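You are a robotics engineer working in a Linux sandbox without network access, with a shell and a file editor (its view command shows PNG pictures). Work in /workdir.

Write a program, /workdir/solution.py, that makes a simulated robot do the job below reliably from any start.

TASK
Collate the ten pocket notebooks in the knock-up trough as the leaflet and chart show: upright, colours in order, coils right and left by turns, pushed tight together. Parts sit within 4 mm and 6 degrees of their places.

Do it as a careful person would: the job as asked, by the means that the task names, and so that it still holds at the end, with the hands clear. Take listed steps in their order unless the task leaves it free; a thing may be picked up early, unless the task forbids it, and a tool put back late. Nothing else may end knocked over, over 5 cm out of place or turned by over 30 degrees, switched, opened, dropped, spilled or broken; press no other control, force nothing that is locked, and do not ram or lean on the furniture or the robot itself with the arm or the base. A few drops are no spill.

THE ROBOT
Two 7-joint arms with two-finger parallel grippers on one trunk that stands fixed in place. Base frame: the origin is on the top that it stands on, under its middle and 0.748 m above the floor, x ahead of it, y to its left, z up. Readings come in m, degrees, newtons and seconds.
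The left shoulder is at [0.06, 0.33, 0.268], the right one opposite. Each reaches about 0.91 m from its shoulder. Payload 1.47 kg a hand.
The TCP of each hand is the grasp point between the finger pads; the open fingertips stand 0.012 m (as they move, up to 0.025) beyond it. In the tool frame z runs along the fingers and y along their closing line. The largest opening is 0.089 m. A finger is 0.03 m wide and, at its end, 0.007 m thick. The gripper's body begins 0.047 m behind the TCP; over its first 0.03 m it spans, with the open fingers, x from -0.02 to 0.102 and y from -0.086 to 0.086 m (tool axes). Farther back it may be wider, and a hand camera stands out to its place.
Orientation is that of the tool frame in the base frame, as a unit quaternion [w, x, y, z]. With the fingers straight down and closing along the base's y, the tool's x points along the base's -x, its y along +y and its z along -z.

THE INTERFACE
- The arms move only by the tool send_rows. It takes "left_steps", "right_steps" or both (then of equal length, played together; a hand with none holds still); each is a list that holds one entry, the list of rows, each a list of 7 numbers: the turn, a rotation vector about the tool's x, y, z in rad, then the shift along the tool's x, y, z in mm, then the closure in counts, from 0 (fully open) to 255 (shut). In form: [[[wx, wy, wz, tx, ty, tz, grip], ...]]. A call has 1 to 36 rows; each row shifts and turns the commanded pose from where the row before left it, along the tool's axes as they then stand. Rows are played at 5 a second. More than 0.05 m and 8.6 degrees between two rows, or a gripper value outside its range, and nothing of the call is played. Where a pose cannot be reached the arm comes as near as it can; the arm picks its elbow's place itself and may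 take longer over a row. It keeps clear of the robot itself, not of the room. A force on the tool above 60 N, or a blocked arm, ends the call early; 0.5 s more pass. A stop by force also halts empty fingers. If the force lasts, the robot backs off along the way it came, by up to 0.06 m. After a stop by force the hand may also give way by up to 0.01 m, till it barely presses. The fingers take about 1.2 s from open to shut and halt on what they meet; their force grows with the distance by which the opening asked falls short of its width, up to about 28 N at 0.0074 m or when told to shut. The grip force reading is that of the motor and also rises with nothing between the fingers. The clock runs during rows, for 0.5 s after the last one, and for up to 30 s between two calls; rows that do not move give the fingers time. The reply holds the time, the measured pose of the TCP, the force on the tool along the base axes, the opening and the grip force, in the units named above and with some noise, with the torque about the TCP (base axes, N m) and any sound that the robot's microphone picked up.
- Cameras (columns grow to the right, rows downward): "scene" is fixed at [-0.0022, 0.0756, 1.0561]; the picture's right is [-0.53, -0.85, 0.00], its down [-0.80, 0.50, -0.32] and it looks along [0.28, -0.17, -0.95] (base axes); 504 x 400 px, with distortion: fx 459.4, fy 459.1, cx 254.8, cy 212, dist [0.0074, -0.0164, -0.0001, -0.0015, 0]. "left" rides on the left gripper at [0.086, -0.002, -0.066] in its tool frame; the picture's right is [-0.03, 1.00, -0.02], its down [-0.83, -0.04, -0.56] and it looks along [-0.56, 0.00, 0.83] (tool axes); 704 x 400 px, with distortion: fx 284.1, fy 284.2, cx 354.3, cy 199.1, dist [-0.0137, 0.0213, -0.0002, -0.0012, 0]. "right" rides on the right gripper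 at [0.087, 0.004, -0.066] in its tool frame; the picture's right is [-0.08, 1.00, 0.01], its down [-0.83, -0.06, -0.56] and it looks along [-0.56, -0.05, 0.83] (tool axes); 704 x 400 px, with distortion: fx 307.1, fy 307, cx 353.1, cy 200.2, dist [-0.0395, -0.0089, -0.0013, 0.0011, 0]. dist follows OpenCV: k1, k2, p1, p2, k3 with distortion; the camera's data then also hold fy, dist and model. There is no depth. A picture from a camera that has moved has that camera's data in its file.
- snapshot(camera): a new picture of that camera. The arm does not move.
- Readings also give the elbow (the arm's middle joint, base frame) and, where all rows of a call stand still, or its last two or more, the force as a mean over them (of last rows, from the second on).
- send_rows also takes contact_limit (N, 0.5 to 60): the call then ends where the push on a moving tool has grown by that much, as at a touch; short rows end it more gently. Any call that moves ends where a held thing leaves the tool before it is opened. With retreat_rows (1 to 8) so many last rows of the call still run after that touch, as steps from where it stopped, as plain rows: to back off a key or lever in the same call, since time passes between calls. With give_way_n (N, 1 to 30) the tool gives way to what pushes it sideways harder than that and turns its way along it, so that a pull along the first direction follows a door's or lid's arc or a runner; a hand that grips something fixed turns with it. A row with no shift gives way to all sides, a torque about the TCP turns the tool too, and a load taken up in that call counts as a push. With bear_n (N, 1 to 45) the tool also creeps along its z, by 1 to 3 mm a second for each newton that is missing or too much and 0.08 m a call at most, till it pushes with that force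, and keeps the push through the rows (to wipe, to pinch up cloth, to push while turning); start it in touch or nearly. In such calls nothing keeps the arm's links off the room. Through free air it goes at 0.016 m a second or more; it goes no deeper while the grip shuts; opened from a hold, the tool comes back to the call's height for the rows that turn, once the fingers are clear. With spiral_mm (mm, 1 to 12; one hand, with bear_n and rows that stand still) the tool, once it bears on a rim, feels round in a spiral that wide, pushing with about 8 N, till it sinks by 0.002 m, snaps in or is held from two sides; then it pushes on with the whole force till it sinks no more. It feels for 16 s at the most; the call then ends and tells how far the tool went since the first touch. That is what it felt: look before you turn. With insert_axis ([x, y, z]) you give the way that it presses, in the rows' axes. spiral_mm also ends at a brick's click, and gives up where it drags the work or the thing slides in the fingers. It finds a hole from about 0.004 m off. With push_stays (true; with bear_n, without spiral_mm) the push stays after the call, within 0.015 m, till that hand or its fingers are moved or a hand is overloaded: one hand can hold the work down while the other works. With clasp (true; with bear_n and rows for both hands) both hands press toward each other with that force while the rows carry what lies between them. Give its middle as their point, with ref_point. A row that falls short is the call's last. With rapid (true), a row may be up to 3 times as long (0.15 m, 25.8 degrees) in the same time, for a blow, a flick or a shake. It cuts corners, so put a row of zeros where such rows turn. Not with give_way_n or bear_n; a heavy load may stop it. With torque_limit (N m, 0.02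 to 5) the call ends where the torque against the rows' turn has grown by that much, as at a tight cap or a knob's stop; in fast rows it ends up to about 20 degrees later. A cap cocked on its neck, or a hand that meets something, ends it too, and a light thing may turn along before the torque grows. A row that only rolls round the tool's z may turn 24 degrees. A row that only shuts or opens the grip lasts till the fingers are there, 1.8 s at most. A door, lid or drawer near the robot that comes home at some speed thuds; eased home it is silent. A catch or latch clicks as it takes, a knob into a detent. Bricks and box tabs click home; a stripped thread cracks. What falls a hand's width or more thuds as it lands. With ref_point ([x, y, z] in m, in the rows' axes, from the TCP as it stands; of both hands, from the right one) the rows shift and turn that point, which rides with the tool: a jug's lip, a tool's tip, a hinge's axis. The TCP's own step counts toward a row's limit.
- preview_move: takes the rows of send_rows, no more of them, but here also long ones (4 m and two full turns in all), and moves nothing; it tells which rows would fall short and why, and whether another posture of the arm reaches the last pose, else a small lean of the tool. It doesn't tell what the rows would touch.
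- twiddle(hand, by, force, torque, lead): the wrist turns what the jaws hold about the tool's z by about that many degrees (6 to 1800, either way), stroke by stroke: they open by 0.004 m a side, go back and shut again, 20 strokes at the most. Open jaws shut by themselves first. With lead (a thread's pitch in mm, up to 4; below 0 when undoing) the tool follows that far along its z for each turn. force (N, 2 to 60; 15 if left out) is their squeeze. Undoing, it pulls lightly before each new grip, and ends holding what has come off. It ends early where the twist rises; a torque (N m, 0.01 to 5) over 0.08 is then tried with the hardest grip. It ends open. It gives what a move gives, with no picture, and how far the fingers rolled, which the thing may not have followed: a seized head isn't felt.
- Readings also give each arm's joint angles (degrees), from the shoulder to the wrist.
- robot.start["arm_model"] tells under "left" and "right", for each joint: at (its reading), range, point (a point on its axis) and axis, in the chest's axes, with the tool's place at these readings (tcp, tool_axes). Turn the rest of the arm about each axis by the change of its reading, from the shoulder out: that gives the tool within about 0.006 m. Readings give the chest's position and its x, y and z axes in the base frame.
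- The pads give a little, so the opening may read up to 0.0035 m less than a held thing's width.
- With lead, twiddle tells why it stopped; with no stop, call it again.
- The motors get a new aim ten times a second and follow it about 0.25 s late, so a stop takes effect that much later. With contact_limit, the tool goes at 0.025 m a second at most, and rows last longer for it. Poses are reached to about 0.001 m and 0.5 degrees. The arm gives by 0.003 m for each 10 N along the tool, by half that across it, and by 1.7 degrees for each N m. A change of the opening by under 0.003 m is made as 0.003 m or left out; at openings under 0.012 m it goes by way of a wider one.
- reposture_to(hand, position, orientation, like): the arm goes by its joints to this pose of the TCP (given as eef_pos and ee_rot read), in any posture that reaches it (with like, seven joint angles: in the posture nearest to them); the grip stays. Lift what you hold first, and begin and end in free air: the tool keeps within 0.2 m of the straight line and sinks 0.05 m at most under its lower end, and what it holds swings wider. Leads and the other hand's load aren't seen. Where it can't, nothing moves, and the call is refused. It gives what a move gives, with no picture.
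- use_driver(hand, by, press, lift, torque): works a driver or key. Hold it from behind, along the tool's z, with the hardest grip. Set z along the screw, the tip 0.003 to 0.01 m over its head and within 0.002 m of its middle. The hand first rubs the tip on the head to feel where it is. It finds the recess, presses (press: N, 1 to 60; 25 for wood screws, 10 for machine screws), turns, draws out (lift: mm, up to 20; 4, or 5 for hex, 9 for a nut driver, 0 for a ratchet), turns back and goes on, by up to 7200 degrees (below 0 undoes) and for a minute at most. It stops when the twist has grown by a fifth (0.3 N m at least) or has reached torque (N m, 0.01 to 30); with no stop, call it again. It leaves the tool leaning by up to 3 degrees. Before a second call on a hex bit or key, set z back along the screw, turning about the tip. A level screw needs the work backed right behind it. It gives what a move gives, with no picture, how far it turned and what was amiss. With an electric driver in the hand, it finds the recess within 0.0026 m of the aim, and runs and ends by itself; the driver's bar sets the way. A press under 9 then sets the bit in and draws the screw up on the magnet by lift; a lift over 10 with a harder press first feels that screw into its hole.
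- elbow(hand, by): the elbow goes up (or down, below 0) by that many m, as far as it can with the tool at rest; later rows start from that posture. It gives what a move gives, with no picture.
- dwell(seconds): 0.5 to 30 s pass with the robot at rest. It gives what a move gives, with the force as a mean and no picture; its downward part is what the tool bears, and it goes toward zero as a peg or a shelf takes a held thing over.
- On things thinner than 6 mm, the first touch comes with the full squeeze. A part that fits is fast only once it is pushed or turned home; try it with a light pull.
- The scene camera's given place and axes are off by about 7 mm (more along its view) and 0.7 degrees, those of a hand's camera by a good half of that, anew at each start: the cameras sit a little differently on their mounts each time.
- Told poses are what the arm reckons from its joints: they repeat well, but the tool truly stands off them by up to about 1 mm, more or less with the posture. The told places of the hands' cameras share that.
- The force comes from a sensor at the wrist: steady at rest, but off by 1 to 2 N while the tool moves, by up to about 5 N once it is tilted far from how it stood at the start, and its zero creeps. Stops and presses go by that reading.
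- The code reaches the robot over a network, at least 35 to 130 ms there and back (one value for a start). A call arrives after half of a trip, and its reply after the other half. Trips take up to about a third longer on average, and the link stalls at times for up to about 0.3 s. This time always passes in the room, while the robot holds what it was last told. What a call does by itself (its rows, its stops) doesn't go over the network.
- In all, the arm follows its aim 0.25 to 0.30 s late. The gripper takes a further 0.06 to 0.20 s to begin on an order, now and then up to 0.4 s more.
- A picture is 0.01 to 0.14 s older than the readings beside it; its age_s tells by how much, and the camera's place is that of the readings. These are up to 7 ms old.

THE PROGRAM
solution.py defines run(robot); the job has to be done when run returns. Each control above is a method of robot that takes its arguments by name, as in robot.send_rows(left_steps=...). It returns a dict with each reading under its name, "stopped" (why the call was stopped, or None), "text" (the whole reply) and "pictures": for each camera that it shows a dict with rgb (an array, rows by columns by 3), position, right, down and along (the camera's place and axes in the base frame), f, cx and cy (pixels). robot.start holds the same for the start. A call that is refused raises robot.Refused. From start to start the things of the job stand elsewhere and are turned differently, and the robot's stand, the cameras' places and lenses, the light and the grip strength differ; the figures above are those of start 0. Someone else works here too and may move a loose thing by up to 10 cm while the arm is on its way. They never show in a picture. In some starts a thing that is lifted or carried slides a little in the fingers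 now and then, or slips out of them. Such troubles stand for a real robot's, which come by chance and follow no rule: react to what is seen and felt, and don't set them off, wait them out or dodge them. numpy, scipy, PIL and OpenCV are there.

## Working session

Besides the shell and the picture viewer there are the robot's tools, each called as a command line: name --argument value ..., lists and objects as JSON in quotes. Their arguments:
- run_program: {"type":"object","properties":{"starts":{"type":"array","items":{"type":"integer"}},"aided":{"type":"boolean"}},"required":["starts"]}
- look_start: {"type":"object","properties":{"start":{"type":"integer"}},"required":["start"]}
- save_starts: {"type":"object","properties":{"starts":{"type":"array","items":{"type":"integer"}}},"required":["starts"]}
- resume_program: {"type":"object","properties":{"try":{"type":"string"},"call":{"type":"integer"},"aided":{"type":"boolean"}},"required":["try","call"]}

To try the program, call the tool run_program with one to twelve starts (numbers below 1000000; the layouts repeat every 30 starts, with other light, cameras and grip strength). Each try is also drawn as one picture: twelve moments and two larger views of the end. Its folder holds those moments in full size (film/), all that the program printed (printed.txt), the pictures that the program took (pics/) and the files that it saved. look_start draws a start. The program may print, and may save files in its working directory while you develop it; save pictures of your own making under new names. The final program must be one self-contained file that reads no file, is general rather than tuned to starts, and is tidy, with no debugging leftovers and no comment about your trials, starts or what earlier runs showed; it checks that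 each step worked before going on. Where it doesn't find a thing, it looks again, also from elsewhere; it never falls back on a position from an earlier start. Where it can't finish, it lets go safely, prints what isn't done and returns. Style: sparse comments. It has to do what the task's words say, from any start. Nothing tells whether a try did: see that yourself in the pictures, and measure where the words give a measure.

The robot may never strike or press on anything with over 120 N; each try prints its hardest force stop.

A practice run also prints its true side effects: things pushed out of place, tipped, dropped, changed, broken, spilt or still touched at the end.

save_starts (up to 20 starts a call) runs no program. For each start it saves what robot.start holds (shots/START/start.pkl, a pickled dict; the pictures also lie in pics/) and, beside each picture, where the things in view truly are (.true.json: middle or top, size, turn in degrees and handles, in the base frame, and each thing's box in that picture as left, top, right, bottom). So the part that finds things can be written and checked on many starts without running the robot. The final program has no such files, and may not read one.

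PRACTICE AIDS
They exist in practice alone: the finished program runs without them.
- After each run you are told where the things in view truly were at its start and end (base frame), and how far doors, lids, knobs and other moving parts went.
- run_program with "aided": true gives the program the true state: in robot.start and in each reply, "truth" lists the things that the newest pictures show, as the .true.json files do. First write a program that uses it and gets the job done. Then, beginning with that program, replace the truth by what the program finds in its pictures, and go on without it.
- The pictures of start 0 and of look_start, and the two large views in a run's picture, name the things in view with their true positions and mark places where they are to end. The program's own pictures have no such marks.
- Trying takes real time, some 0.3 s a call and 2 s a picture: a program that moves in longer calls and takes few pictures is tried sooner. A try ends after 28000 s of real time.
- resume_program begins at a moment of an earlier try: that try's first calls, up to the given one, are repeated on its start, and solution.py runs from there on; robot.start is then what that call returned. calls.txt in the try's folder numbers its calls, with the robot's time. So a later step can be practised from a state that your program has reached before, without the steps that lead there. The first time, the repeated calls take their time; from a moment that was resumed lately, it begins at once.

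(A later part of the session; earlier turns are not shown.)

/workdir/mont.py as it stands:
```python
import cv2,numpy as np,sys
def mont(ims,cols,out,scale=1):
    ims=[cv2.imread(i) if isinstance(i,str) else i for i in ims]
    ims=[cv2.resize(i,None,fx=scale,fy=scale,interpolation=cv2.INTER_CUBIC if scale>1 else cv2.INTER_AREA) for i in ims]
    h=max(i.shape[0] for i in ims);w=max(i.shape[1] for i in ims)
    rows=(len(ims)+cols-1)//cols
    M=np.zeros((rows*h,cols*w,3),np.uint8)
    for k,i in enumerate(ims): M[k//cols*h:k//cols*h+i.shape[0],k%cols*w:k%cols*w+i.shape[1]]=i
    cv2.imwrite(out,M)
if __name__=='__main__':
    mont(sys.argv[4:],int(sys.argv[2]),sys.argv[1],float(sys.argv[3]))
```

View /workdir/v/s2.jpg

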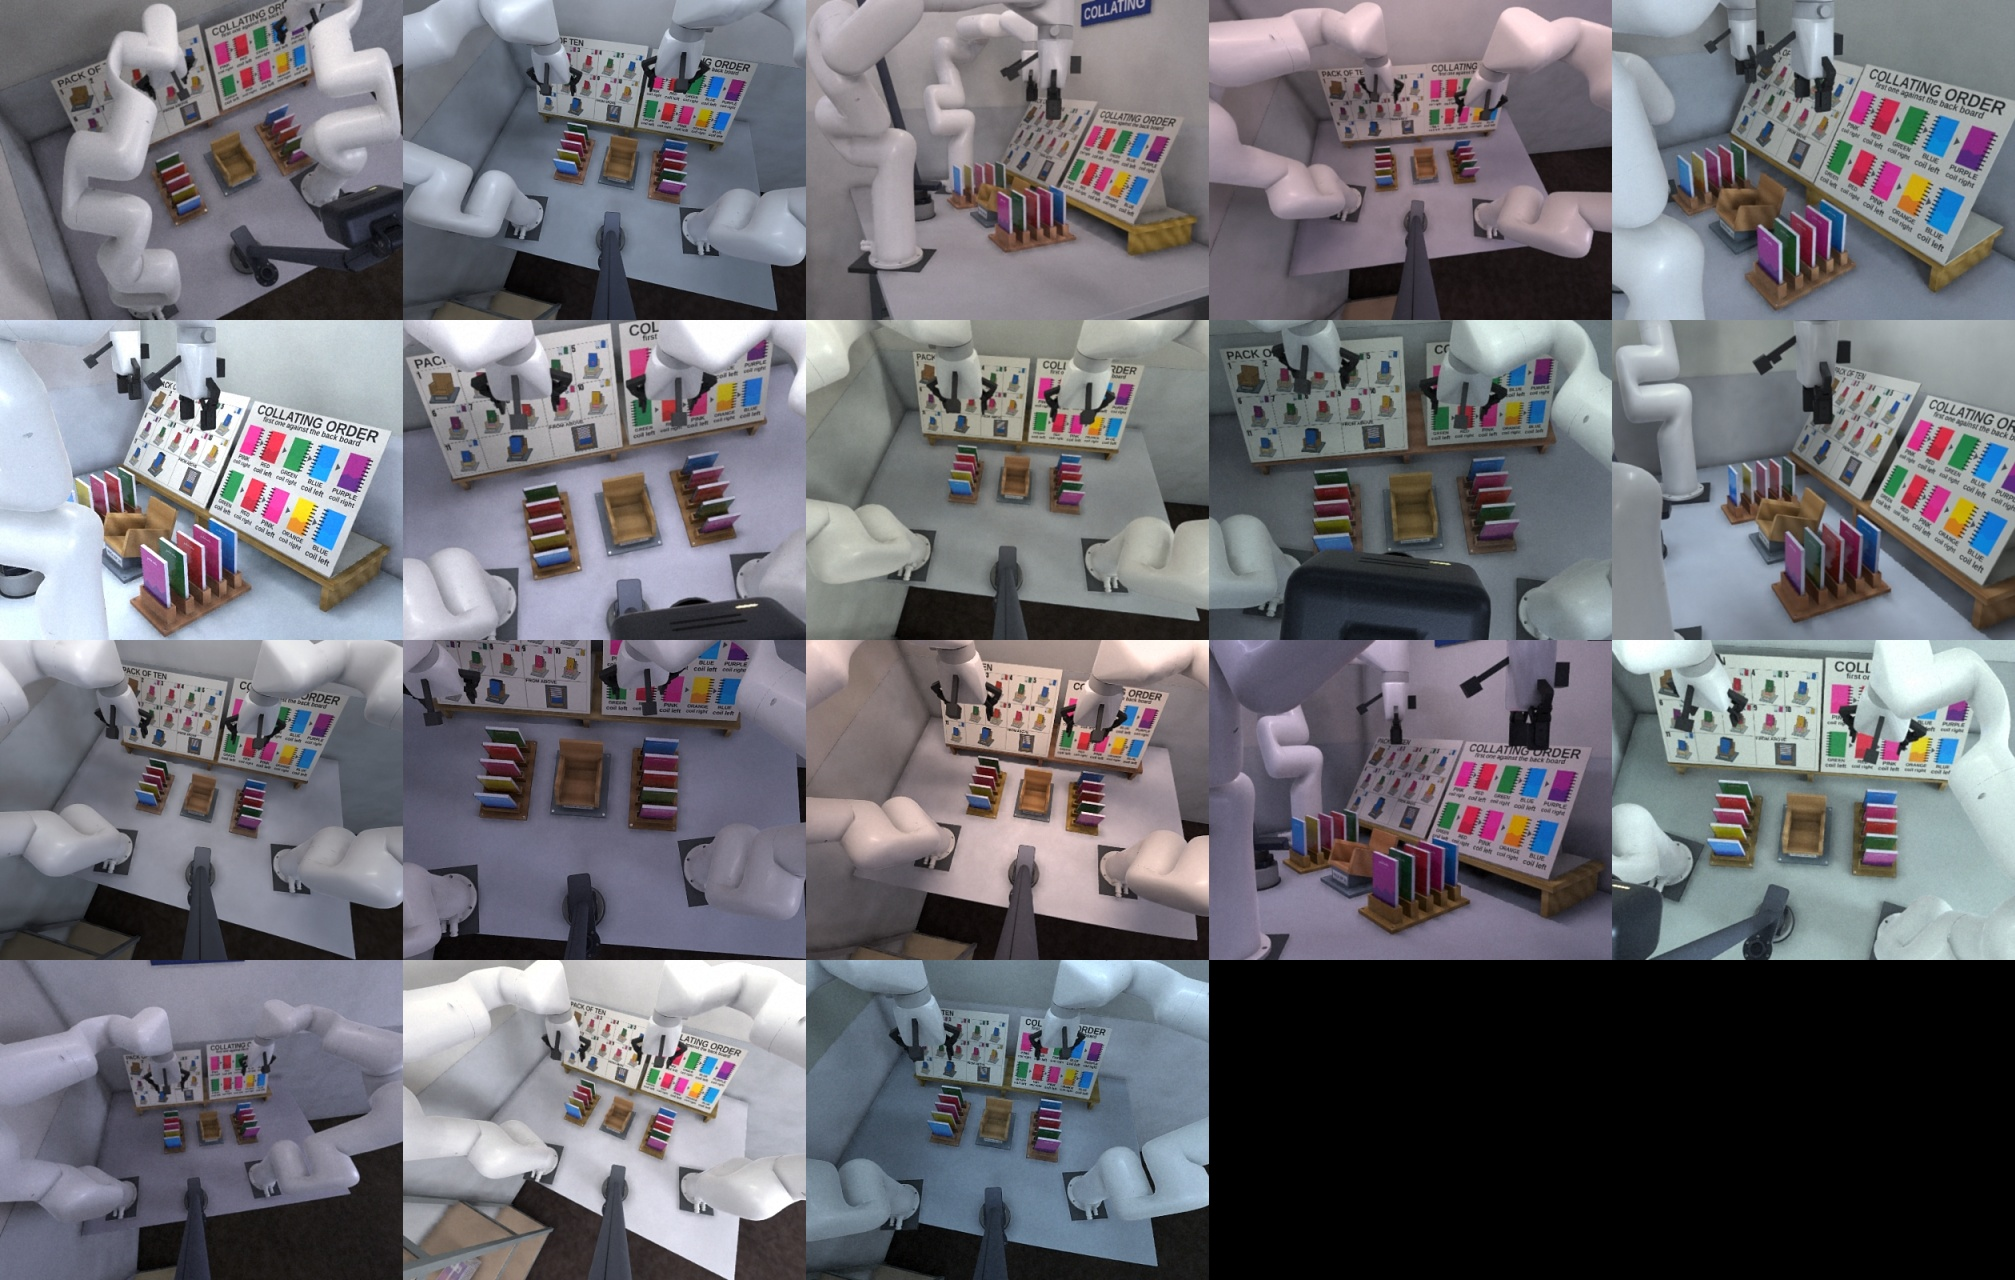

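View /workdir/v/s3.jpg

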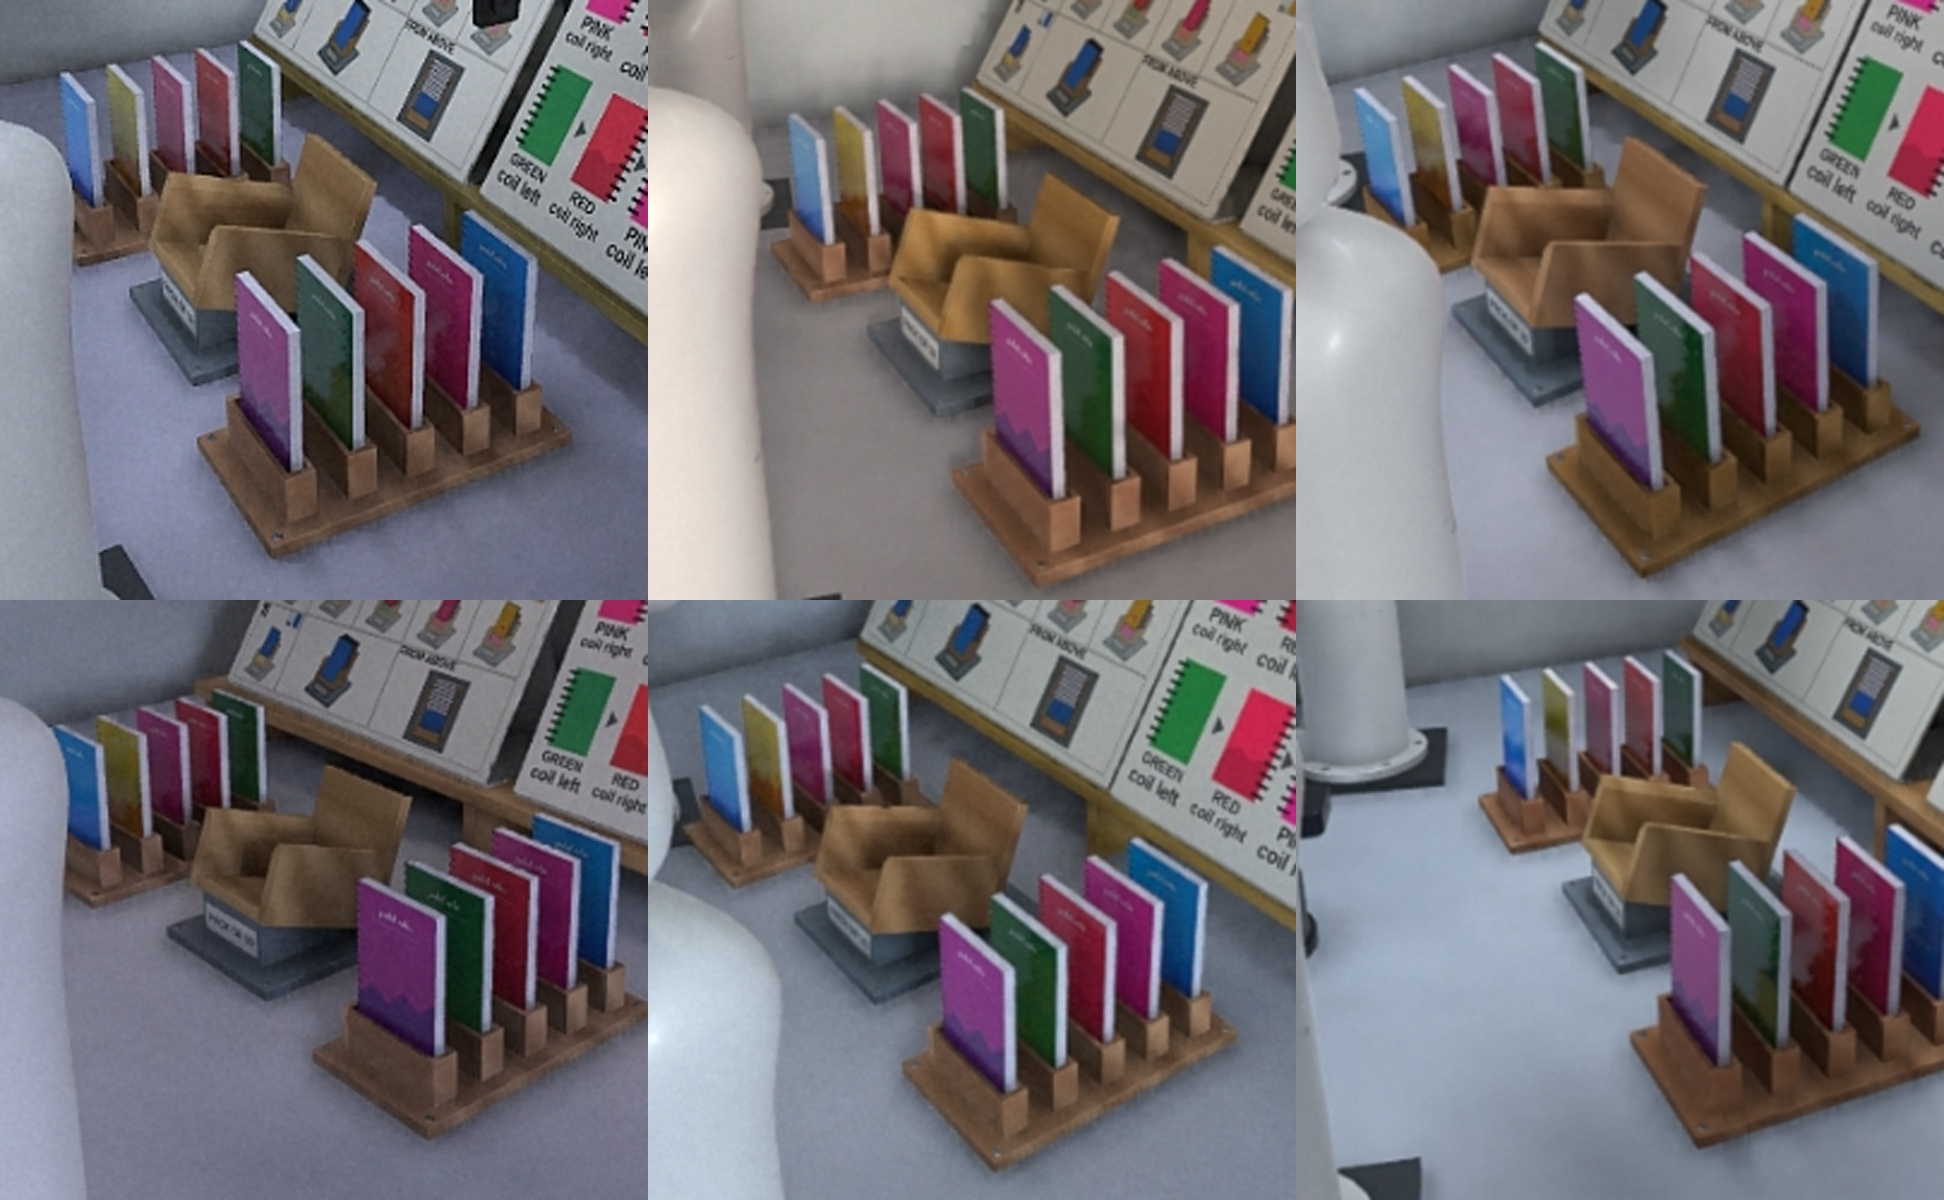

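```bash
cd /workdir; mkdir -p dev; cat > dev/base0.py <<'E'
import numpy as np, cv2, pickle
from scipy.spatial.transform import Rotation as Rot
def unit(v):
    v=np.asarray(v,float); return v/np.linalg.norm(v)
def quat_R(q): return Rot.from_quat([q[1],q[2],q[3],q[0]]).as_matrix()
def R_quat(R):
    q=Rot.from_matrix(R).as_quat(); return [float(q[3]),float(q[0]),float(q[1]),float(q[2])]
def rot(axis,deg): return Rot.from_rotvec(unit(axis)*np.radians(deg)).as_matrix()
class Bot:
    def __init__(s,robot):
        s.r=robot; s.last=robot.start; s.grip={'left':0,'right':0}; s.n=0
        s.mount={}
        for h in s.grip:
            p,R=s.pose(h); c=robot.start['pictures'][h]
            s.mount[h]=(R.T@(np.array(c['position'])-p),R.T@np.array([c['right'],c['down'],c['along']]).T)
    def pose(s,h): return np.array(s.last[h+'_eef_pos']),quat_R(s.last[h+'_ee_rot'])
    def rows(s,h,way,step=0.04,ang=8):
        p,R=s.pose(h); out=[]
        for (q,Q) in way:
            w=Rot.from_matrix(R.T@Q).as_rotvec()
            n=max(1,int(np.ceil(max(np.linalg.norm(q-p)/step,np.degrees(np.linalg.norm(w))/ang))))
            d=(q-p)/n
            for i in range(n):
                out.append([*map(float,w/n),*map(float,R.T@d*1000),s.grip[h]])
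                R=R@Rot.from_rotvec(w/n).as_matrix()
            p=q
        return out
    def go(s,h,way,step=0.04,ang=8,**k):
        rows=s.rows(h,way,step,ang)
        for i in range(0,len(rows),36):
            s.last=s.r.send_rows(**{h+'_steps':[rows[i:i+36]]},**k)
            if s.last['stopped']: print('STOP',s.last['stopped']); break
        p,R=s.pose(h)
        print(h,'err',((p-way[-1][0])*1000).round(1),np.degrees(Rot.from_matrix(R.T@way[-1][1]).magnitude()).round(2),s.last[h+'_joint angles'],'F',s.last[h+'_ft_force'],'open',s.last[h+'_opening'],'t',s.last['time'])
    def jaws(s,h,g,n=1):
        s.grip[h]=g
        s.last=s.r.send_rows(**{h+'_steps':[[[0,0,0,0,0,0,g]]*n]})
        print(h,'grip',g,s.last[h+'_opening'],s.last[h+'_grasp_force'],'F',s.last[h+'_ft_force'],s.last[h+'_wrist_torque'],'t',s.last['time'])
    def jump(s,h,p,R,like=None):
        k={'like':like} if like else {}
        try:
            s.last=s.r.reposture_to(hand=h,position=[float(x) for x in p],orientation=R_quat(R),**k)
            print(h,'jump',s.last['stopped'],s.last[h+'_joint angles'],s.last['time'])
        except s.r.Refused as e: print('refused',e)
    def snap(s,cam,name):
        r=s.r.snapshot(camera=cam); pic=r['pictures'][cam]
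        pickle.dump({k:v for k,v in r.items()},open(f'{name}.pkl','wb'))
        return pic
    def view(s,h,eye,at,down):
        z=unit(np.array(at)-eye); x=unit(np.cross(down,z)); C=np.array([x,np.cross(z,x),z]).T
        t,M=s.mount[h]; R=C@M.T
        u,_,v=np.linalg.svd(R); R=u@v
        return eye-R@t,R
def cell_truth(robot):
    nb={tuple(t['centre']):t for t in robot.start['truth'] if t['name']=='pocket notebook'}
    C=np.array(list(nb)); t=list(nb.values())[0]
    c=C.mean(0); a=np.radians(t['yaw']+90); v=np.array([-np.sin(a),np.cos(a),0])
    L=C[(C-c)@v>0].mean(0)-C[(C-c)@v<0].mean(0); v=unit([L[0],L[1],0]); u=np.cross(v,[0,0,1])
    o=np.array([c[0],c[1],t['foot_top_z'][0]])
    return o,np.array([u,v,[0,0,1]]).T,t,C
E
cat dev/base0.py > solution.py; cat >> solution.py <<'E'
def run(robot):
    b=Bot(robot)
    print(robot.start['truth'])
    o,F,t,C=cell_truth(robot)
    print(o,F,((C-o)@F).round(4))
    W=lambda *p:o+F@np.array(p)
    D=np.diag([1.,-1,-1])
    b.jump('right',np.array([0.25,-0.45,0.35]),D,[0,-20,0,110,0,80,0])
    b.jump('left',W(0,0.2,0.33),F@D,[0,-20,0,110,0,80,0])
    print(b.last['text'], list(b.last['pictures']) if 'pictures' in b.last else None)
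    h='left'
    b.go(h,[b.view(h,W(0.0,0,0.30),W(0,0,0),F@[-1,0,0])]); b.snap(h,'top')
    print(b.last['text'], list(b.last['pictures']))
    b.go(h,[b.view(h,W(0.0,0.05,0.30),W(0,0.05,0),F@[0,-1,0])]); b.snap(h,'top2')
    b.go(h,[b.view(h,W(0.0,0.13,0.23),W(0,0.0,0.05),F@[0,-1,0])]); b.snap(h,'side')
    b.go(h,[b.view(h,W(0.0,0.32,0.24),W(0,0.2,0.07),F@[0,-1,0])]); b.snap(h,'coil')
    b.go(h,[b.view(h,W(0.0,0.2,0.36),W(0,0.2,0.0),F@[0,-1,0])]); b.snap(h,'rack')
    b.go(h,[b.view(h,W(0.10,0.07,0.27),W(0.23,0.07,0.1),F@[0,-1,0])]); b.snap(h,'leaf1')
    b.go(h,[b.view(h,W(0.13,0.2,0.36),W(0.29,0.2,0.22),F@[0,-1,0])]); b.snap(h,'leaf2')
    b.go(h,[b.view(h,W(0.0,0.2,0.36),W(0,0.2,0.0),F@[0,-1,0])])
    for g in (100,150,180,200,220,240,255,200):
        b.jaws(h,g)
    b.snap(h,'fing'); b.snap('scene','scene')
E
```

```text
(no output)
```

run_program --starts '[24]' --aided true

```text
start 24: the program ran to its end; ended at 36 s after 27 calls; force stops 0; side effects: none; picture: runs/004_start24/film.png
truly, at the start (base frame, m): pocket notebook middle [0.298, 0.194, 0.07], turned -92.0 degrees; pocket notebook middle [0.34, 0.193, 0.07], turned -92.0 degrees; pocket notebook middle [0.381, 0.191, 0.07], turned -92.0 degrees; pocket notebook middle [0.215, 0.197, 0.07], turned -92.0 degrees; pocket notebook middle [0.203, -0.203, 0.07], turned -92.0 degrees; pocket notebook middle [0.244, -0.205, 0.07], turned -92.0 degrees; pocket notebook middle [0.286, -0.206, 0.07], turned -92.0 degrees; pocket notebook middle [0.327, -0.207, 0.07], turned -92.0 degrees; pocket notebook middle [0.257, 0.195, 0.07], turned -92.0 degrees; pocket notebook middle [0.369, -0.209, 0.07], turned -92.0 degrees; collating chart middle [0.555, -0.239, 0.196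], turned -92.0 degrees; leaflet middle [0.568, 0.18, 0.21], turned -92.0 degrees
truly, at the end (base frame, m): pocket notebook middle [0.298, 0.194, 0.07], turned -92.0 degrees; pocket notebook middle [0.34, 0.193, 0.07], turned -92.0 degrees; pocket notebook middle [0.381, 0.191, 0.07], turned -92.0 degrees; pocket notebook middle [0.215, 0.197, 0.07], turned -92.0 degrees; pocket notebook middle [0.203, -0.203, 0.07], turned -92.0 degrees; pocket notebook middle [0.244, -0.205, 0.07], turned -92.0 degrees; pocket notebook middle [0.286, -0.206, 0.07], turned -92.0 degrees; pocket notebook middle [0.327, -0.207, 0.07], turned -92.0 degrees; pocket notebook middle [0.257, 0.195, 0.07], turned -92.0 degrees; pocket notebook middle [0.369, -0.209, 0.07], turned -92.0 degrees; leaflet middle [0.568, 0.18, 0.21], turned -92.0 degrees; collating chart middle [0.555, -0.239, 0.196], turned -92.0 degrees
2.8, 93.6, -28.5]
right_elbow: [-0.1111, -0.25, 0.4982]
chest position: [-0.0001, 0.0001, 0.2681]
chest axes: [[1.0, 0.0, 0.0], [0.0, 1.0, 0.0], [0.0, 0.0, 1.0]]
head pan, tilt: [7.6, 62.2] []
left err [-0.8  0.   0.1] 0.12 [6.5, -52.0, 64.3, 149.3, 30.6, 44.7, 45.1] F [0.4, 0.9, -0.5] open 0.0887 t 9.1
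time: 9.1
left_eef_pos: [0.2414, -0.0093, 0.2045]
left_ee_rot: [0.032, 0.968, -0.013, 0.248]
left_ft_force: [0.4, 0.9, -0.5]
left_wrist_torque: [-0.13, 0.01, -0.08]
left_opening: 0.0887
left_grasp_force: 0.0
left_joint angles: [6.5, -52.0, 64.3, 149.3, 30.6, 44.7, 45.1]
left_elbow: [-0.161, 0.308, 0.4658]
right_eef_pos: [0.2499, -0.4501, 0.3498]
right_ee_rot: [0.001, 1.0, 0.001, -0.001]
right_ft_force: [0.1, 0.0, -0.2]
right_wrist_torque: [0.0, 0.01, 0.0]
right_opening: 0.0887
right_grasp_force: 0.2
right_joint angles: [-25.9, -49.6, -3.5, 135.9, -2.8, 93.6, -28.5]
right_elbow: [-0.1111, -0.25, 0.4982]
left joints allow a turn about the tool's z of: [270.0, -160.0]
chest position: [-0.0001, 0.0001, 0.2681]
chest axes: [[1.0, 0.0, 0.0], [0.0, 1.0, 0.0], [0.0, 0.0, 1.0]]
head pan, tilt: [7.6, 62.2] []
left err [ 0.9 -0.   0.4] 0.42 [-46.6, -52.2, 88.6, 108.4, 26.3, 90.8, 118.6] F [-0.1, -0.4, 0.0] open 0.0887 t 12.6
left err [-0.2 -0.1 -0.1] 0.04 [-21.3, -45.1, 64.4, 141.1, 49.8, 64.3, 102.9] F [0.1, 0.0, 0.0] open 0.0887 t 14.5
left err [-0.3  0.4  0. ] 0.48 [-19.1, -55.3, 35.5, 159.2, 37.5, 70.6, 80.2] F [0.2, 0.2, -0.3] open 0.0887 t 16.3
left err [ 0.4 -1.  -0.8] 0.38 [-30.2, -55.1, 62.7, 129.5, 17.7, 88.7, 103.0] F [0.2, 0.3, 0.1] open 0.0887 t 18.1
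left err [0.4 0.7 0.3] 0.54 [-52.8, -65.0, 91.6, 117.2, 20.9, 53.2, 132.6] F [-0.4, -0.1, -0.7] open 0.0887 t 20.5
left err [ 0.7 -1.3 -0.7] 0.35 [-49.0, -64.0, 75.3, 134.3, 18.3, 35.5, 122.3] F [-0.3, 0.0, -1.1] open 0.0887 t 23.1
left err [0.2 1.3 0.2] 0.36 [-26.5, -50.9, 61.1, 130.4, 14.4, 87.1, 106.5] F [0.0, -0.5, -0.1] open 0.0887 t 26.1
left grip 100 0.054 0.1 F [0.0, -0.4, -0.2] [0.07, -0.01, -0.01] t 27.6
left grip 150 0.0369 0.0 F [-0.2, -0.3, -0.2] [0.06, -0.03, -0.02] t 28.9
left grip 180 0.026 0.1 F [0.1, -0.3, 0.1] [0.03, 0.0, 0.0] t 30.2
left grip 200 0.0188 0.1 F [0.0, -0.3, 0.0] [0.04, -0.01, -0.01] t 31.2
left grip 220 0.012 0.1 F [0.0, -0.4, -0.5] [0.09, -0.01, -0.01] t 32.3
left grip 240 0.0055 0.1 F [0.0, -0.2, -0.3] [0.06, -0.01, -0.01] t 33.4
left grip 255 0.0 18.6 F [-0.1, -0.3, -0.3] [0.07, -0.03, -0.01] t 34.7
left grip 200 0.0188 0.1 F [-0.1, -0.5, -0.2] [0.08, -0.02, -0.01] t 36.0
```

```bash
cd /workdir; ls runs/004_start24 runs/004_start24/*/; head -c 2500 runs/004_start24/calls.txt | cut -c1-200 | head -8; grep -n -A12 '^\[ 0' runs/004_start24/printed.txt | head -20; python3 mont.py v/a.jpg 2 1.4 $(ls runs/004_start24/pics/*left.png | tail -n 8)
```

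```text
runs/004_start24:
calls.txt
coil.pkl
film
film.png
fing.pkl
leaf1.pkl
leaf2.pkl
pics
printed.txt
rack.pkl
scene.pkl
side.pkl
solution.py
top.pkl
top2.pkl

runs/004_start24/film/:
00_0s.png
01_7s.png
02_7s.png
03_13s.png
04_18s.png
05_23s.png
06_23s.png
07_29s.png
08_35s.png
09_36s.png
10_36s.png
11_36s.png

runs/004_start24/pics/:
000_left.json
000_left.png
000_right.json
000_right.png
000_scene.json
000_scene.png
005_left.json
005_left.png
008_left.json
008_left.png
010_left.json
010_left.png
012_left.json
012_left.png
015_left.json
015_left.png
017_left.json
017_left.png
020_left.json
020_left.png
032_left.json
032_left.png
033_scene.json
033_scene.png
1 3.0 s reposture_to
2 7.0 s reposture_to
3 9.1 s send_rows
4 9.2 s snapshot
5 12.6 s send_rows
6 12.7 s snapshot
7 14.5 s send_rows
8 14.6 s snapshot
2:[ 0.292 -0.006  0.006] [[ 0.99951985  0.03098512  0.        ]
3- [-0.03098512  0.99951985  0.        ]
4- [ 0.          0.          1.        ]] [[-2.000e-04  2.001e-01  6.400e-02]
5- [ 4.180e-02  2.004e-01  6.400e-02]
6- [ 8.290e-02  1.997e-01  6.400e-02]
7- [-8.330e-02  2.005e-01  6.400e-02]
8- [-8.290e-02 -1.997e-01  6.400e-02]
9- [-4.180e-02 -2.004e-01  6.400e-02]
10- [ 2.000e-04 -2.001e-01  6.400e-02]
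11- [ 4.120e-02 -1.998e-01  6.400e-02]
12- [-4.120e-02  1.998e-01  6.400e-02]
13- [ 8.330e-02 -2.005e-01  6.400e-02]]
14-right jump None [-26.0, -49.6, -3.4, 135.9, -2.7, 93.6, -28.4] 3.0
```

View /workdir/v/a.jpg

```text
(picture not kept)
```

View /workdir/runs/004_start24/film.png

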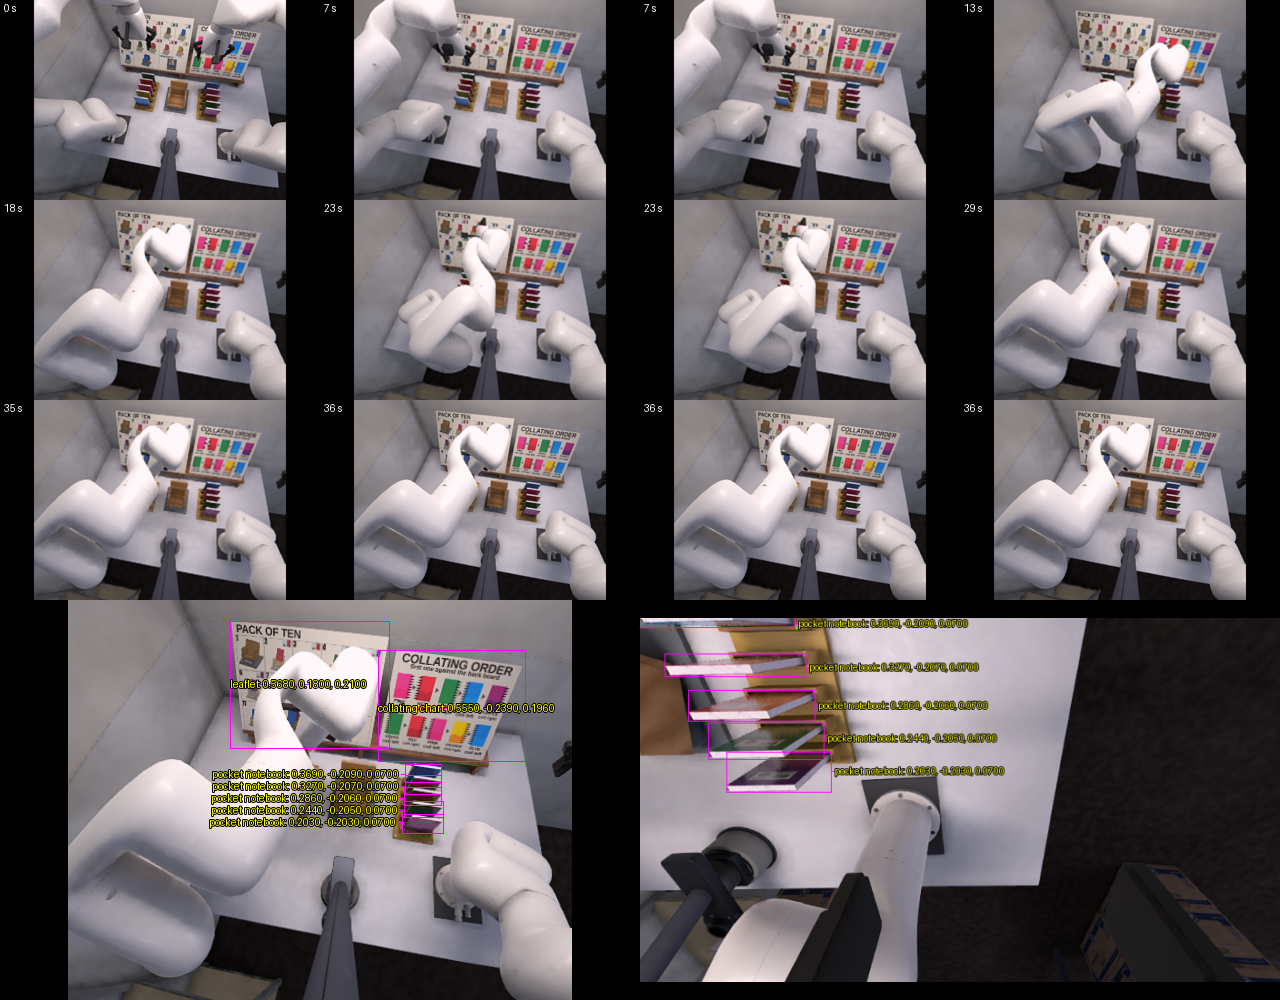

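```bash
cd /workdir; python3 - <<'E'
import cv2,numpy as np
from mont import mont
P='runs/004_start24/pics/'
def crop(f,x0,y0,x1,y1,s):
    im=cv2.imread(P+f)[y0:y1,x0:x1]
    im=(255*(im/255.)**0.7).astype(np.uint8)
    im=cv2.resize(im,None,fx=s,fy=s,interpolation=cv2.INTER_CUBIC)
    return im
mont([crop('005_left.png',260,65,460,295,4),crop('010_left.png',230,60,530,320,3)],2,'v/a.png')
mont([crop('008_left.png',260,165,490,370,4),crop('017_left.png',260,140,390,270,6)],2,'v/b.png')
E
```

```text
(no output)
```

View /workdir/v/a.png

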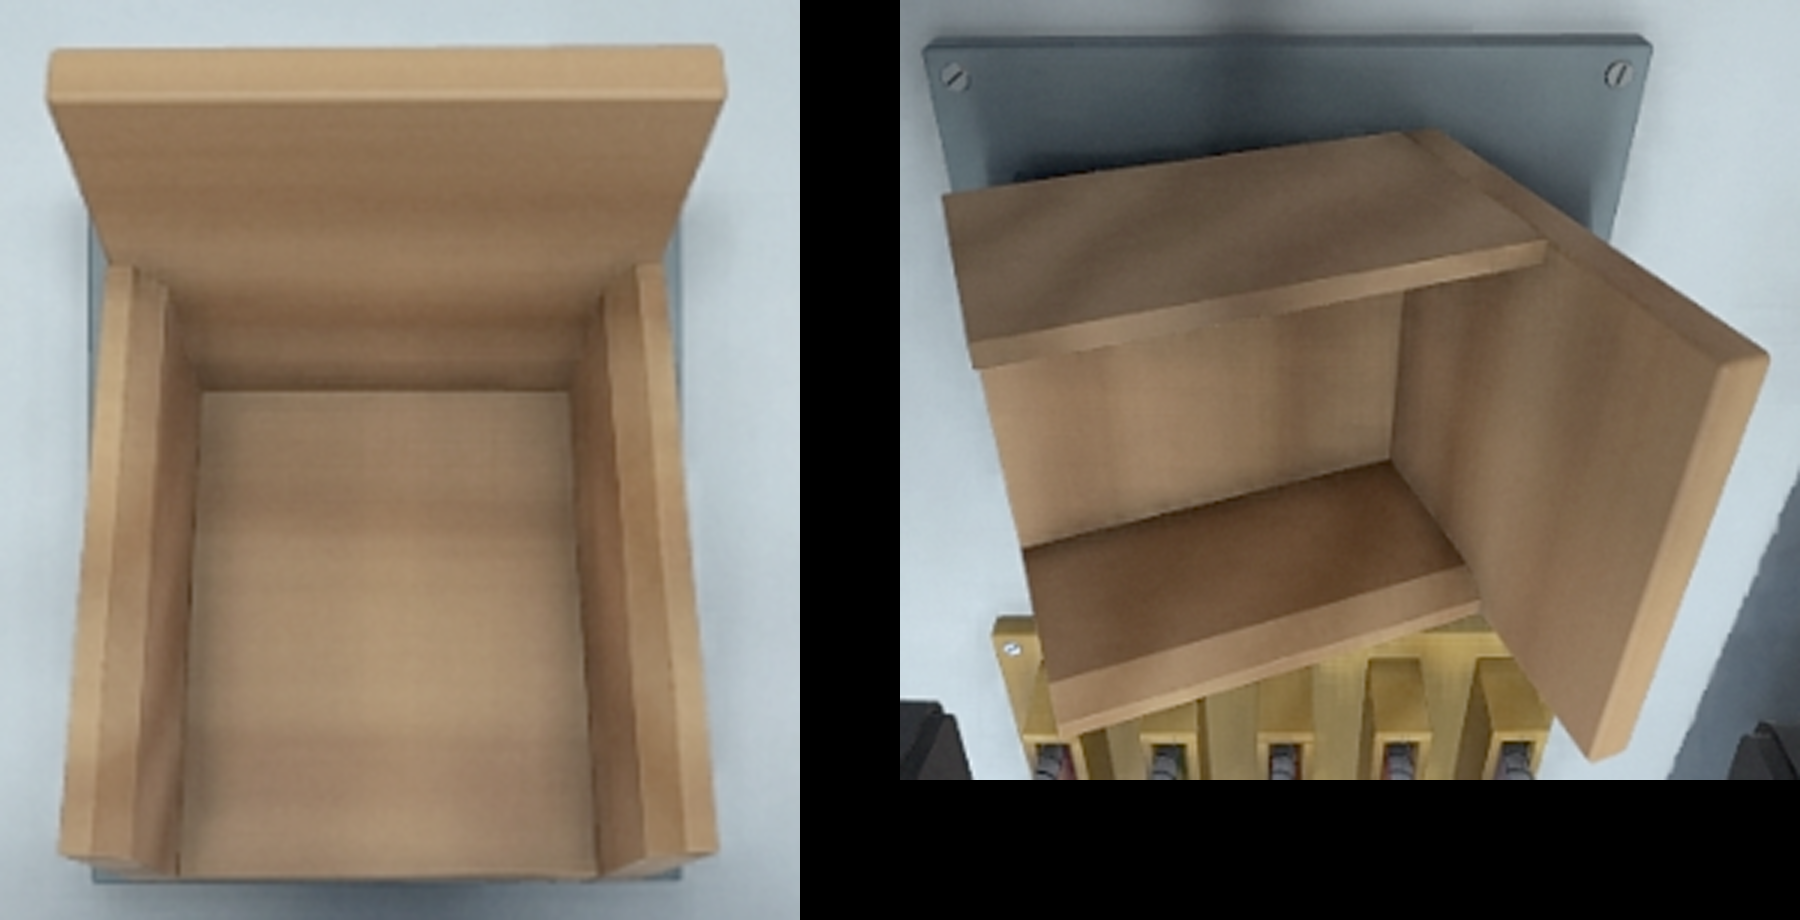

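View /workdir/v/b.png

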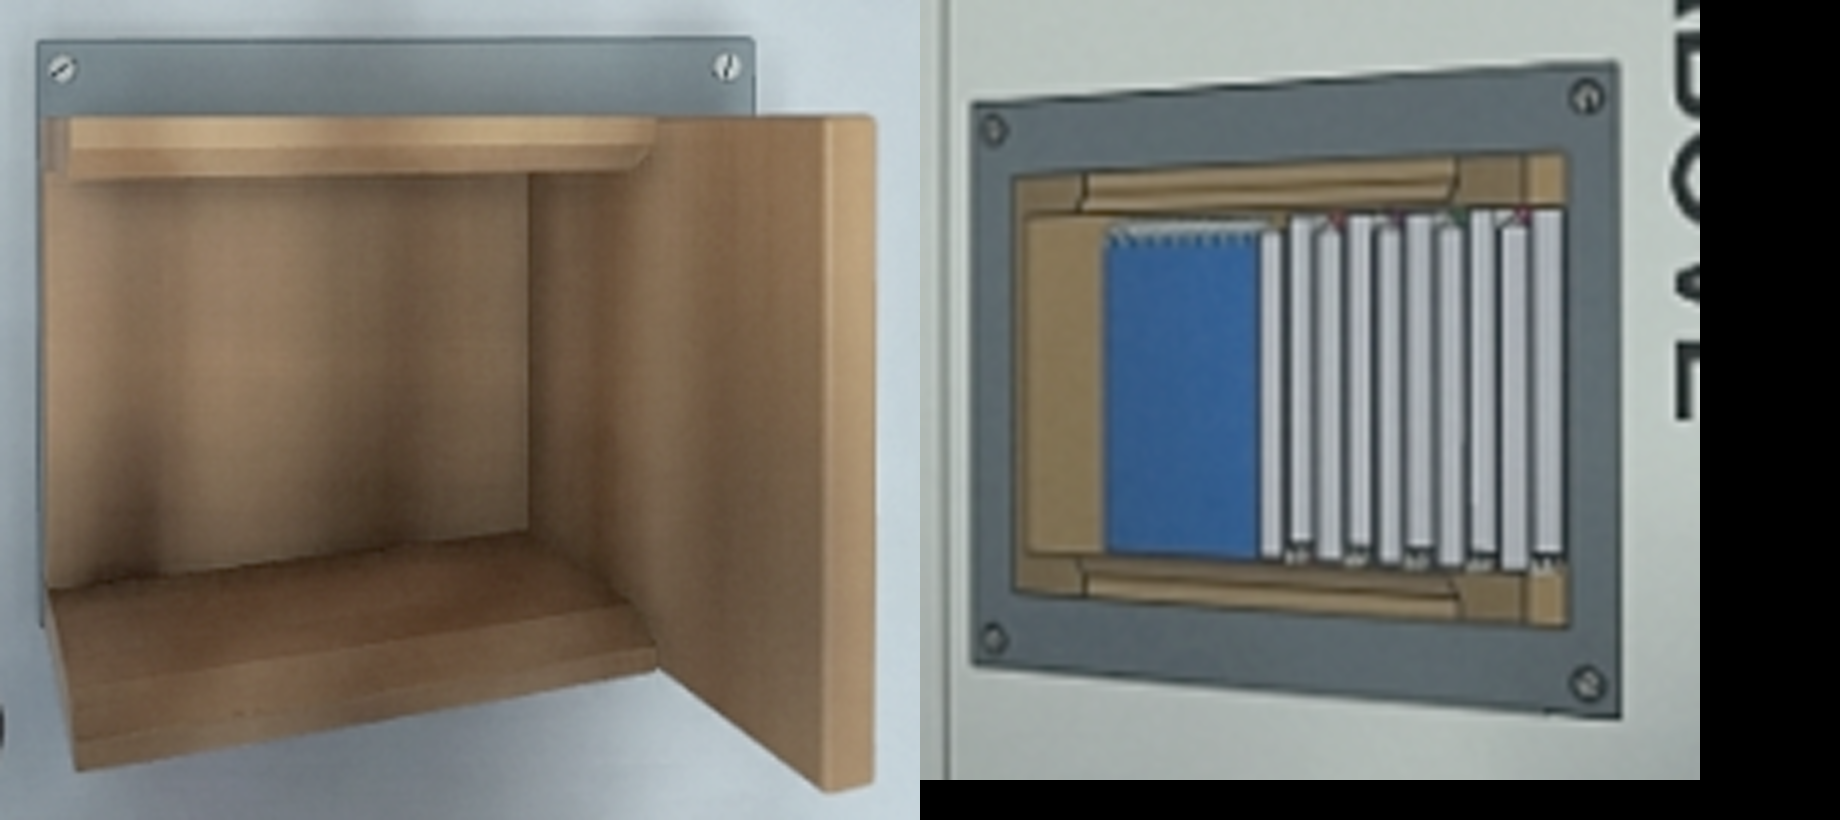

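```bash
cd /workdir; cat > dev/geo.py <<'E'
import numpy as np, cv2, pickle, json
def load(p):
    d=pickle.load(open(p,'rb')); return list(d['pictures'].values())[0]
def ray(c,px):
    K=np.array([[c['f'],0,c['cx']],[0,c['fy'],c['cy']],[0,0,1]])
    x,y=cv2.undistortPoints(np.array([[px]],float),K,np.array(c['dist'],float))[0,0]
    d=x*np.array(c['right'])+y*np.array(c['down'])+np.array(c['along']); return np.array(c['position']),d/np.linalg.norm(d)
def tri(rs):
    A=sum(np.eye(3)-np.outer(d,d) for p,d in rs); b=sum((np.eye(3)-np.outer(d,d))@p for p,d in rs)
    X=np.linalg.solve(A,b); return X,[np.linalg.norm(np.cross(X-p,d))*1000 for p,d in rs]
E
python3 - <<'E'
import sys; sys.path.insert(0,'dev')
from geo import *
R='runs/004_start24/'
V=[(load(R+'top.pkl'),260,65,4,0),(load(R+'side.pkl'),230,60,3,900),(load(R+'top2.pkl'),260,165,4,0)]
o=np.array([0.292,-0.006,0.006]);F=np.array([[0.99951985,0.03098512,0],[-0.03098512,0.99951985,0],[0,0,1]])
P={'board FL':[(47,100),(1720,362),(826,115)],'board FR':[(727,97),(1593,762),(827,794)],'board RL':[(50,49),(1770,356),(876,116)],'board RR':[(722,44),(1626,750),(874,782)],
'floor BR':[(568,391),(1391,461),(528,528)],'floor FR':[(596,866),(1023,549),(48,590)],
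'wall out FL':[(60,853),(969,343),(68,118)],'wall out FR':[(718,852),(1062,737),(77,772)],
'wall in BL':[(134,266),(1544,263),(655,143)],'wall in BR':[(637,265),(1478,600),(657,645)],'cham BR':[(603,295),(1463,566),None],
'plate FL':[(93,882),(922,48),(38,41)],'plate BL':[None,(1652,45),(754,38)],'bottom FL':[None,(943,197),(45,118)]}
for k,v in P.items():
    rs=[ray(c,(x0+(p[0]-dx+.5)/s-.5,y0+(p[1]+.5)/s-.5)) for (c,x0,y0,s,dx),p in zip(V,v) if p]
    X,e=tri(rs); print(k,((X-o)@F*1000).round(1),np.round(e,1))
import json
for s in range(30):
    T={}
    for c in ['scene','left','right']:
        for t in json.load(open(f'shots/{s}/pics/000_{c}.true.json'))['things']:
            T[(t['name'],tuple(t['centre']))]=t
    nb=[t for t in T.values() if t['name']=='pocket notebook']; t=nb[0]
    C=np.array([t['centre'] for t in nb])
    c=C.mean(0); a=np.radians(t['yaw']+90); v=np.array([-np.sin(a),np.cos(a),0])
    L=C[(C-c)@v>0].mean(0)-C[(C-c)@v<0].mean(0); v=L/np.linalg.norm(L); u=np.cross(v,[0,0,1]); F=np.array([u,v,[0,0,1]]).T
    x=np.sort((C-c)@u); pitch=x@np.repeat([-2,-1,0,1,2],2)/20
    o=np.array([c[0],c[1],t['foot_top_z'][0]])
    d=pickle.load(open(f'shots/{s}/start.pkl','rb'))
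    print(s,round(np.linalg.norm(L),4),round(pitch/.04,3),round(t['size'][2]/pitch*40,1),[(((np.array(t['centre'])-o)@F*1000).round().astype(int).tolist(),t['size']) for t in T.values() if t['name']=='collating chart'],d['left_eef_pos'],d['right_eef_pos'],d['pictures']['left']['f'],d['pictures']['right']['f'])
E
```

```text
board FL [ 66.4  51.7 111.1] [3.1 1.5 2. ]
board FR [ 67.3 -52.8 112. ] [3.6 2.3 1.7]
board RL [ 74.8  51.7 109.4] [3.  1.6 1.9]
board RR [ 75.9 -52.8 109. ] [3.  1.8 1.4]
floor BR [ 31.2 -42.2  20.8] [3.6 2.  1.8]
floor FR [-67.9 -43.2  56.8] [2.1 1.  1.6]
wall out FL [-51.6  50.6 104.4] [2.9 1.4 1.6]
wall out FR [-50.3 -53.7 106.1] [3.2 1.4 2. ]
wall in BL [49.5 46.6 68.6] [3.3 2.  1.8]
wall in BR [ 49.7 -48.   69.3] [3.3 1.3 2.2]
cham BR [ 44.6 -42.   62.7] [2.7 2.7]
plate FL [-86.7  69.5   2.1] [3.2 1.  2.4]
plate BL [90.4 69.8 -2.2] [0.1 0.1]
bottom FL [-71.6  49.9  44. ] [0.7 0.7]
0 0.4 1.022 124.3 [([267, -225, 194], [0.351, 0.188, 0.259])] [0.3902, 0.0299, 0.3108] [0.4474, -0.403, 0.2899] 284.1 307.1
1 0.4 0.935 124.1 [([263, -220, 192], [0.342, 0.183, 0.252])] [0.3721, 0.2753, 0.3591] [0.3794, -0.0974, 0.3675] 285.6 275.5
2 0.4 0.949 124.3 [([268, -225, 201], [0.368, 0.197, 0.271])] [0.3657, 0.1412, 0.3252] [0.4096, -0.2144, 0.3092] 307.7 311.0
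3 0.4001 1.035 123.6 [([268, -225, 198], [0.362, 0.194, 0.267])] [0.3684, 0.1322, 0.356] [0.4031, -0.2272, 0.2953] 272.0 304.1
4 0.4001 0.998 124.2 [([267, -225, 202], [0.371, 0.198, 0.273])] [0.363, 0.1478, 0.3514] [0.3637, -0.1455, 0.3677] 249.5 277.9
5 0.4002 0.985 123.9 [([270, -225, 201], [0.37, 0.198, 0.273])] [0.3577, 0.2942, 0.3536] [0.3798, -0.0958, 0.3324] 283.4 244.2
6 0.3998 1.027 123.6 [([268, -225, 203], [0.375, 0.2, 0.276])] [0.363, 0.1447, 0.3764] [0.4019, -0.2287, 0.3302] 278.5 312.9
7 0.3999 0.988 123.5 [([269, -217, 188], [0.335, 0.179, 0.247])] [0.3505, 0.1742, 0.3955] [0.3606, -0.1517, 0.3733] 307.7 253.8
8 0.4 1.023 124.1 [([277, -216, 192], [0.344, 0.184, 0.254])] [0.3901, 0.0363, 0.3039] [0.4537, -0.4326, 0.2997] 298.0 282.5
9 0.4 1.066 123.8 [([271, -225, 204], [0.379, 0.203, 0.279])] [0.379, 0.2653, 0.2979] [0.3815, -0.0875, 0.3717] 268.0 307.6
10 0.4 1.002 123.8 [([270, -225, 208], [0.388, 0.208, 0.286])] [0.4166, 0.2651, 0.2966] [0.3576, -0.1602, 0.3166] 287.3 280.4
11 0.4001 0.936 123.9 [([266, -209, 189], [0.332, 0.178, 0.245])] [0.4003, 0.2318, 0.2844] [0.3662, -0.1395, 0.3194] 268.7 307.6
12 0.3999 0.993 123.9 [([270, -225, 194], [0.351, 0.188, 0.259])] [0.4629, -0.0051, 0.3566] [0.4347, -0.4143, 0.3549] 245.2 264.0
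13 0.4001 1.084 123.6 [([273, -230, 201], [0.372, 0.199, 0.274])] [0.4129, 0.2093, 0.3133] [0.3692, -0.13, 0.3907] 247.2 248.1
14 0.4 1.0 124.0 [([270, -225, 196], [0.354, 0.19, 0.261])] [0.347, 0.1809, 0.3697] [0.4341, -0.3299, 0.3565] 324.1 274.1
15 0.4001 0.951 124.1 [([267, -225, 208], [0.388, 0.208, 0.286])] [0.4255, 0.1821, 0.3072] [0.3554, -0.1647, 0.3404] 300.4 291.8
16 0.4 0.973 123.4 [([268, -225, 208], [0.388, 0.207, 0.286])] [0.3757, 0.3794, 0.295] [0.3879, -0.0545, 0.3439] 320.0 289.3
17 0.4003 1.049 123.9 [([270, -226, 197], [0.359, 0.192, 0.264])] [0.3311, 0.2099, 0.3515] [0.3797, -0.0947, 0.3402] 270.4 305.4
18 0.3994 1.011 124.6 [([270, -225, 201], [0.367, 0.196, 0.271])] [0.3504, 0.1742, 0.392] [0.3804, -0.0939, 0.3262] 252.1 290.8
19 0.4002 0.964 124.5 [([273, -224, 203], [0.374, 0.2, 0.276])] [0.3685, 0.1321, 0.3789] [0.3601, -0.1538, 0.3699] 253.9 276.1
20 0.4 1.065 124.0 [([267, -225, 188], [0.333, 0.178, 0.245])] [0.4003, 0.2317, 0.3749] [0.3868, -0.0606, 0.3393] 259.6 279.1
21 0.4001 0.956 123.4 [([267, -226, 191], [0.34, 0.182, 0.25])] [0.4235, 0.187, 0.3094] [0.3647, -0.1422, 0.3292] 275.0 256.7
22 0.4 0.954 123.7 [([267, -226, 206], [0.38, 0.203, 0.28])] [0.3754, 0.2709, 0.2966] [0.3752, -0.1138, 0.3026] 253.5 288.4
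23 0.4 1.079 124.1 [([277, -223, 198], [0.363, 0.194, 0.267])] [0.4517, 0.2247, 0.304] [0.4276, -0.1795, 0.3021] 291.5 264.9
24 0.4002 1.038 124.3 [([270, -225, 190], [0.341, 0.183, 0.252])] [0.3407, 0.1923, 0.3824] [0.3705, -0.1274, 0.3242] 307.8 292.8
25 0.4002 0.999 124.2 [([265, -219, 195], [0.354, 0.189, 0.261])] [0.346, 0.1828, 0.3385] [0.5502, -0.3306, 0.3575] 280.8 292.2
26 0.4001 1.039 124.2 [([267, -225, 206], [0.385, 0.206, 0.284])] [0.3289, 0.2123, 0.3892] [0.3674, -0.1352, 0.3874] 301.6 282.3
27 0.4 0.963 123.6 [([270, -202, 195], [0.353, 0.189, 0.26])] [0.3882, 0.0533, 0.3239] [0.4838, -0.3418, 0.2872] 314.6 263.8
28 0.3999 0.953 123.9 [([265, -218, 192], [0.343, 0.184, 0.253])] [0.3929, 0.2444, 0.3121] [0.3865, -0.0624, 0.3403] 302.0 266.8
29 0.4 1.045 123.5 [([262, -206, 188], [0.335, 0.179, 0.247])] [0.3625, 0.1481, 0.3962] [0.4428, -0.2127, 0.3102] 303.0 290.7
```

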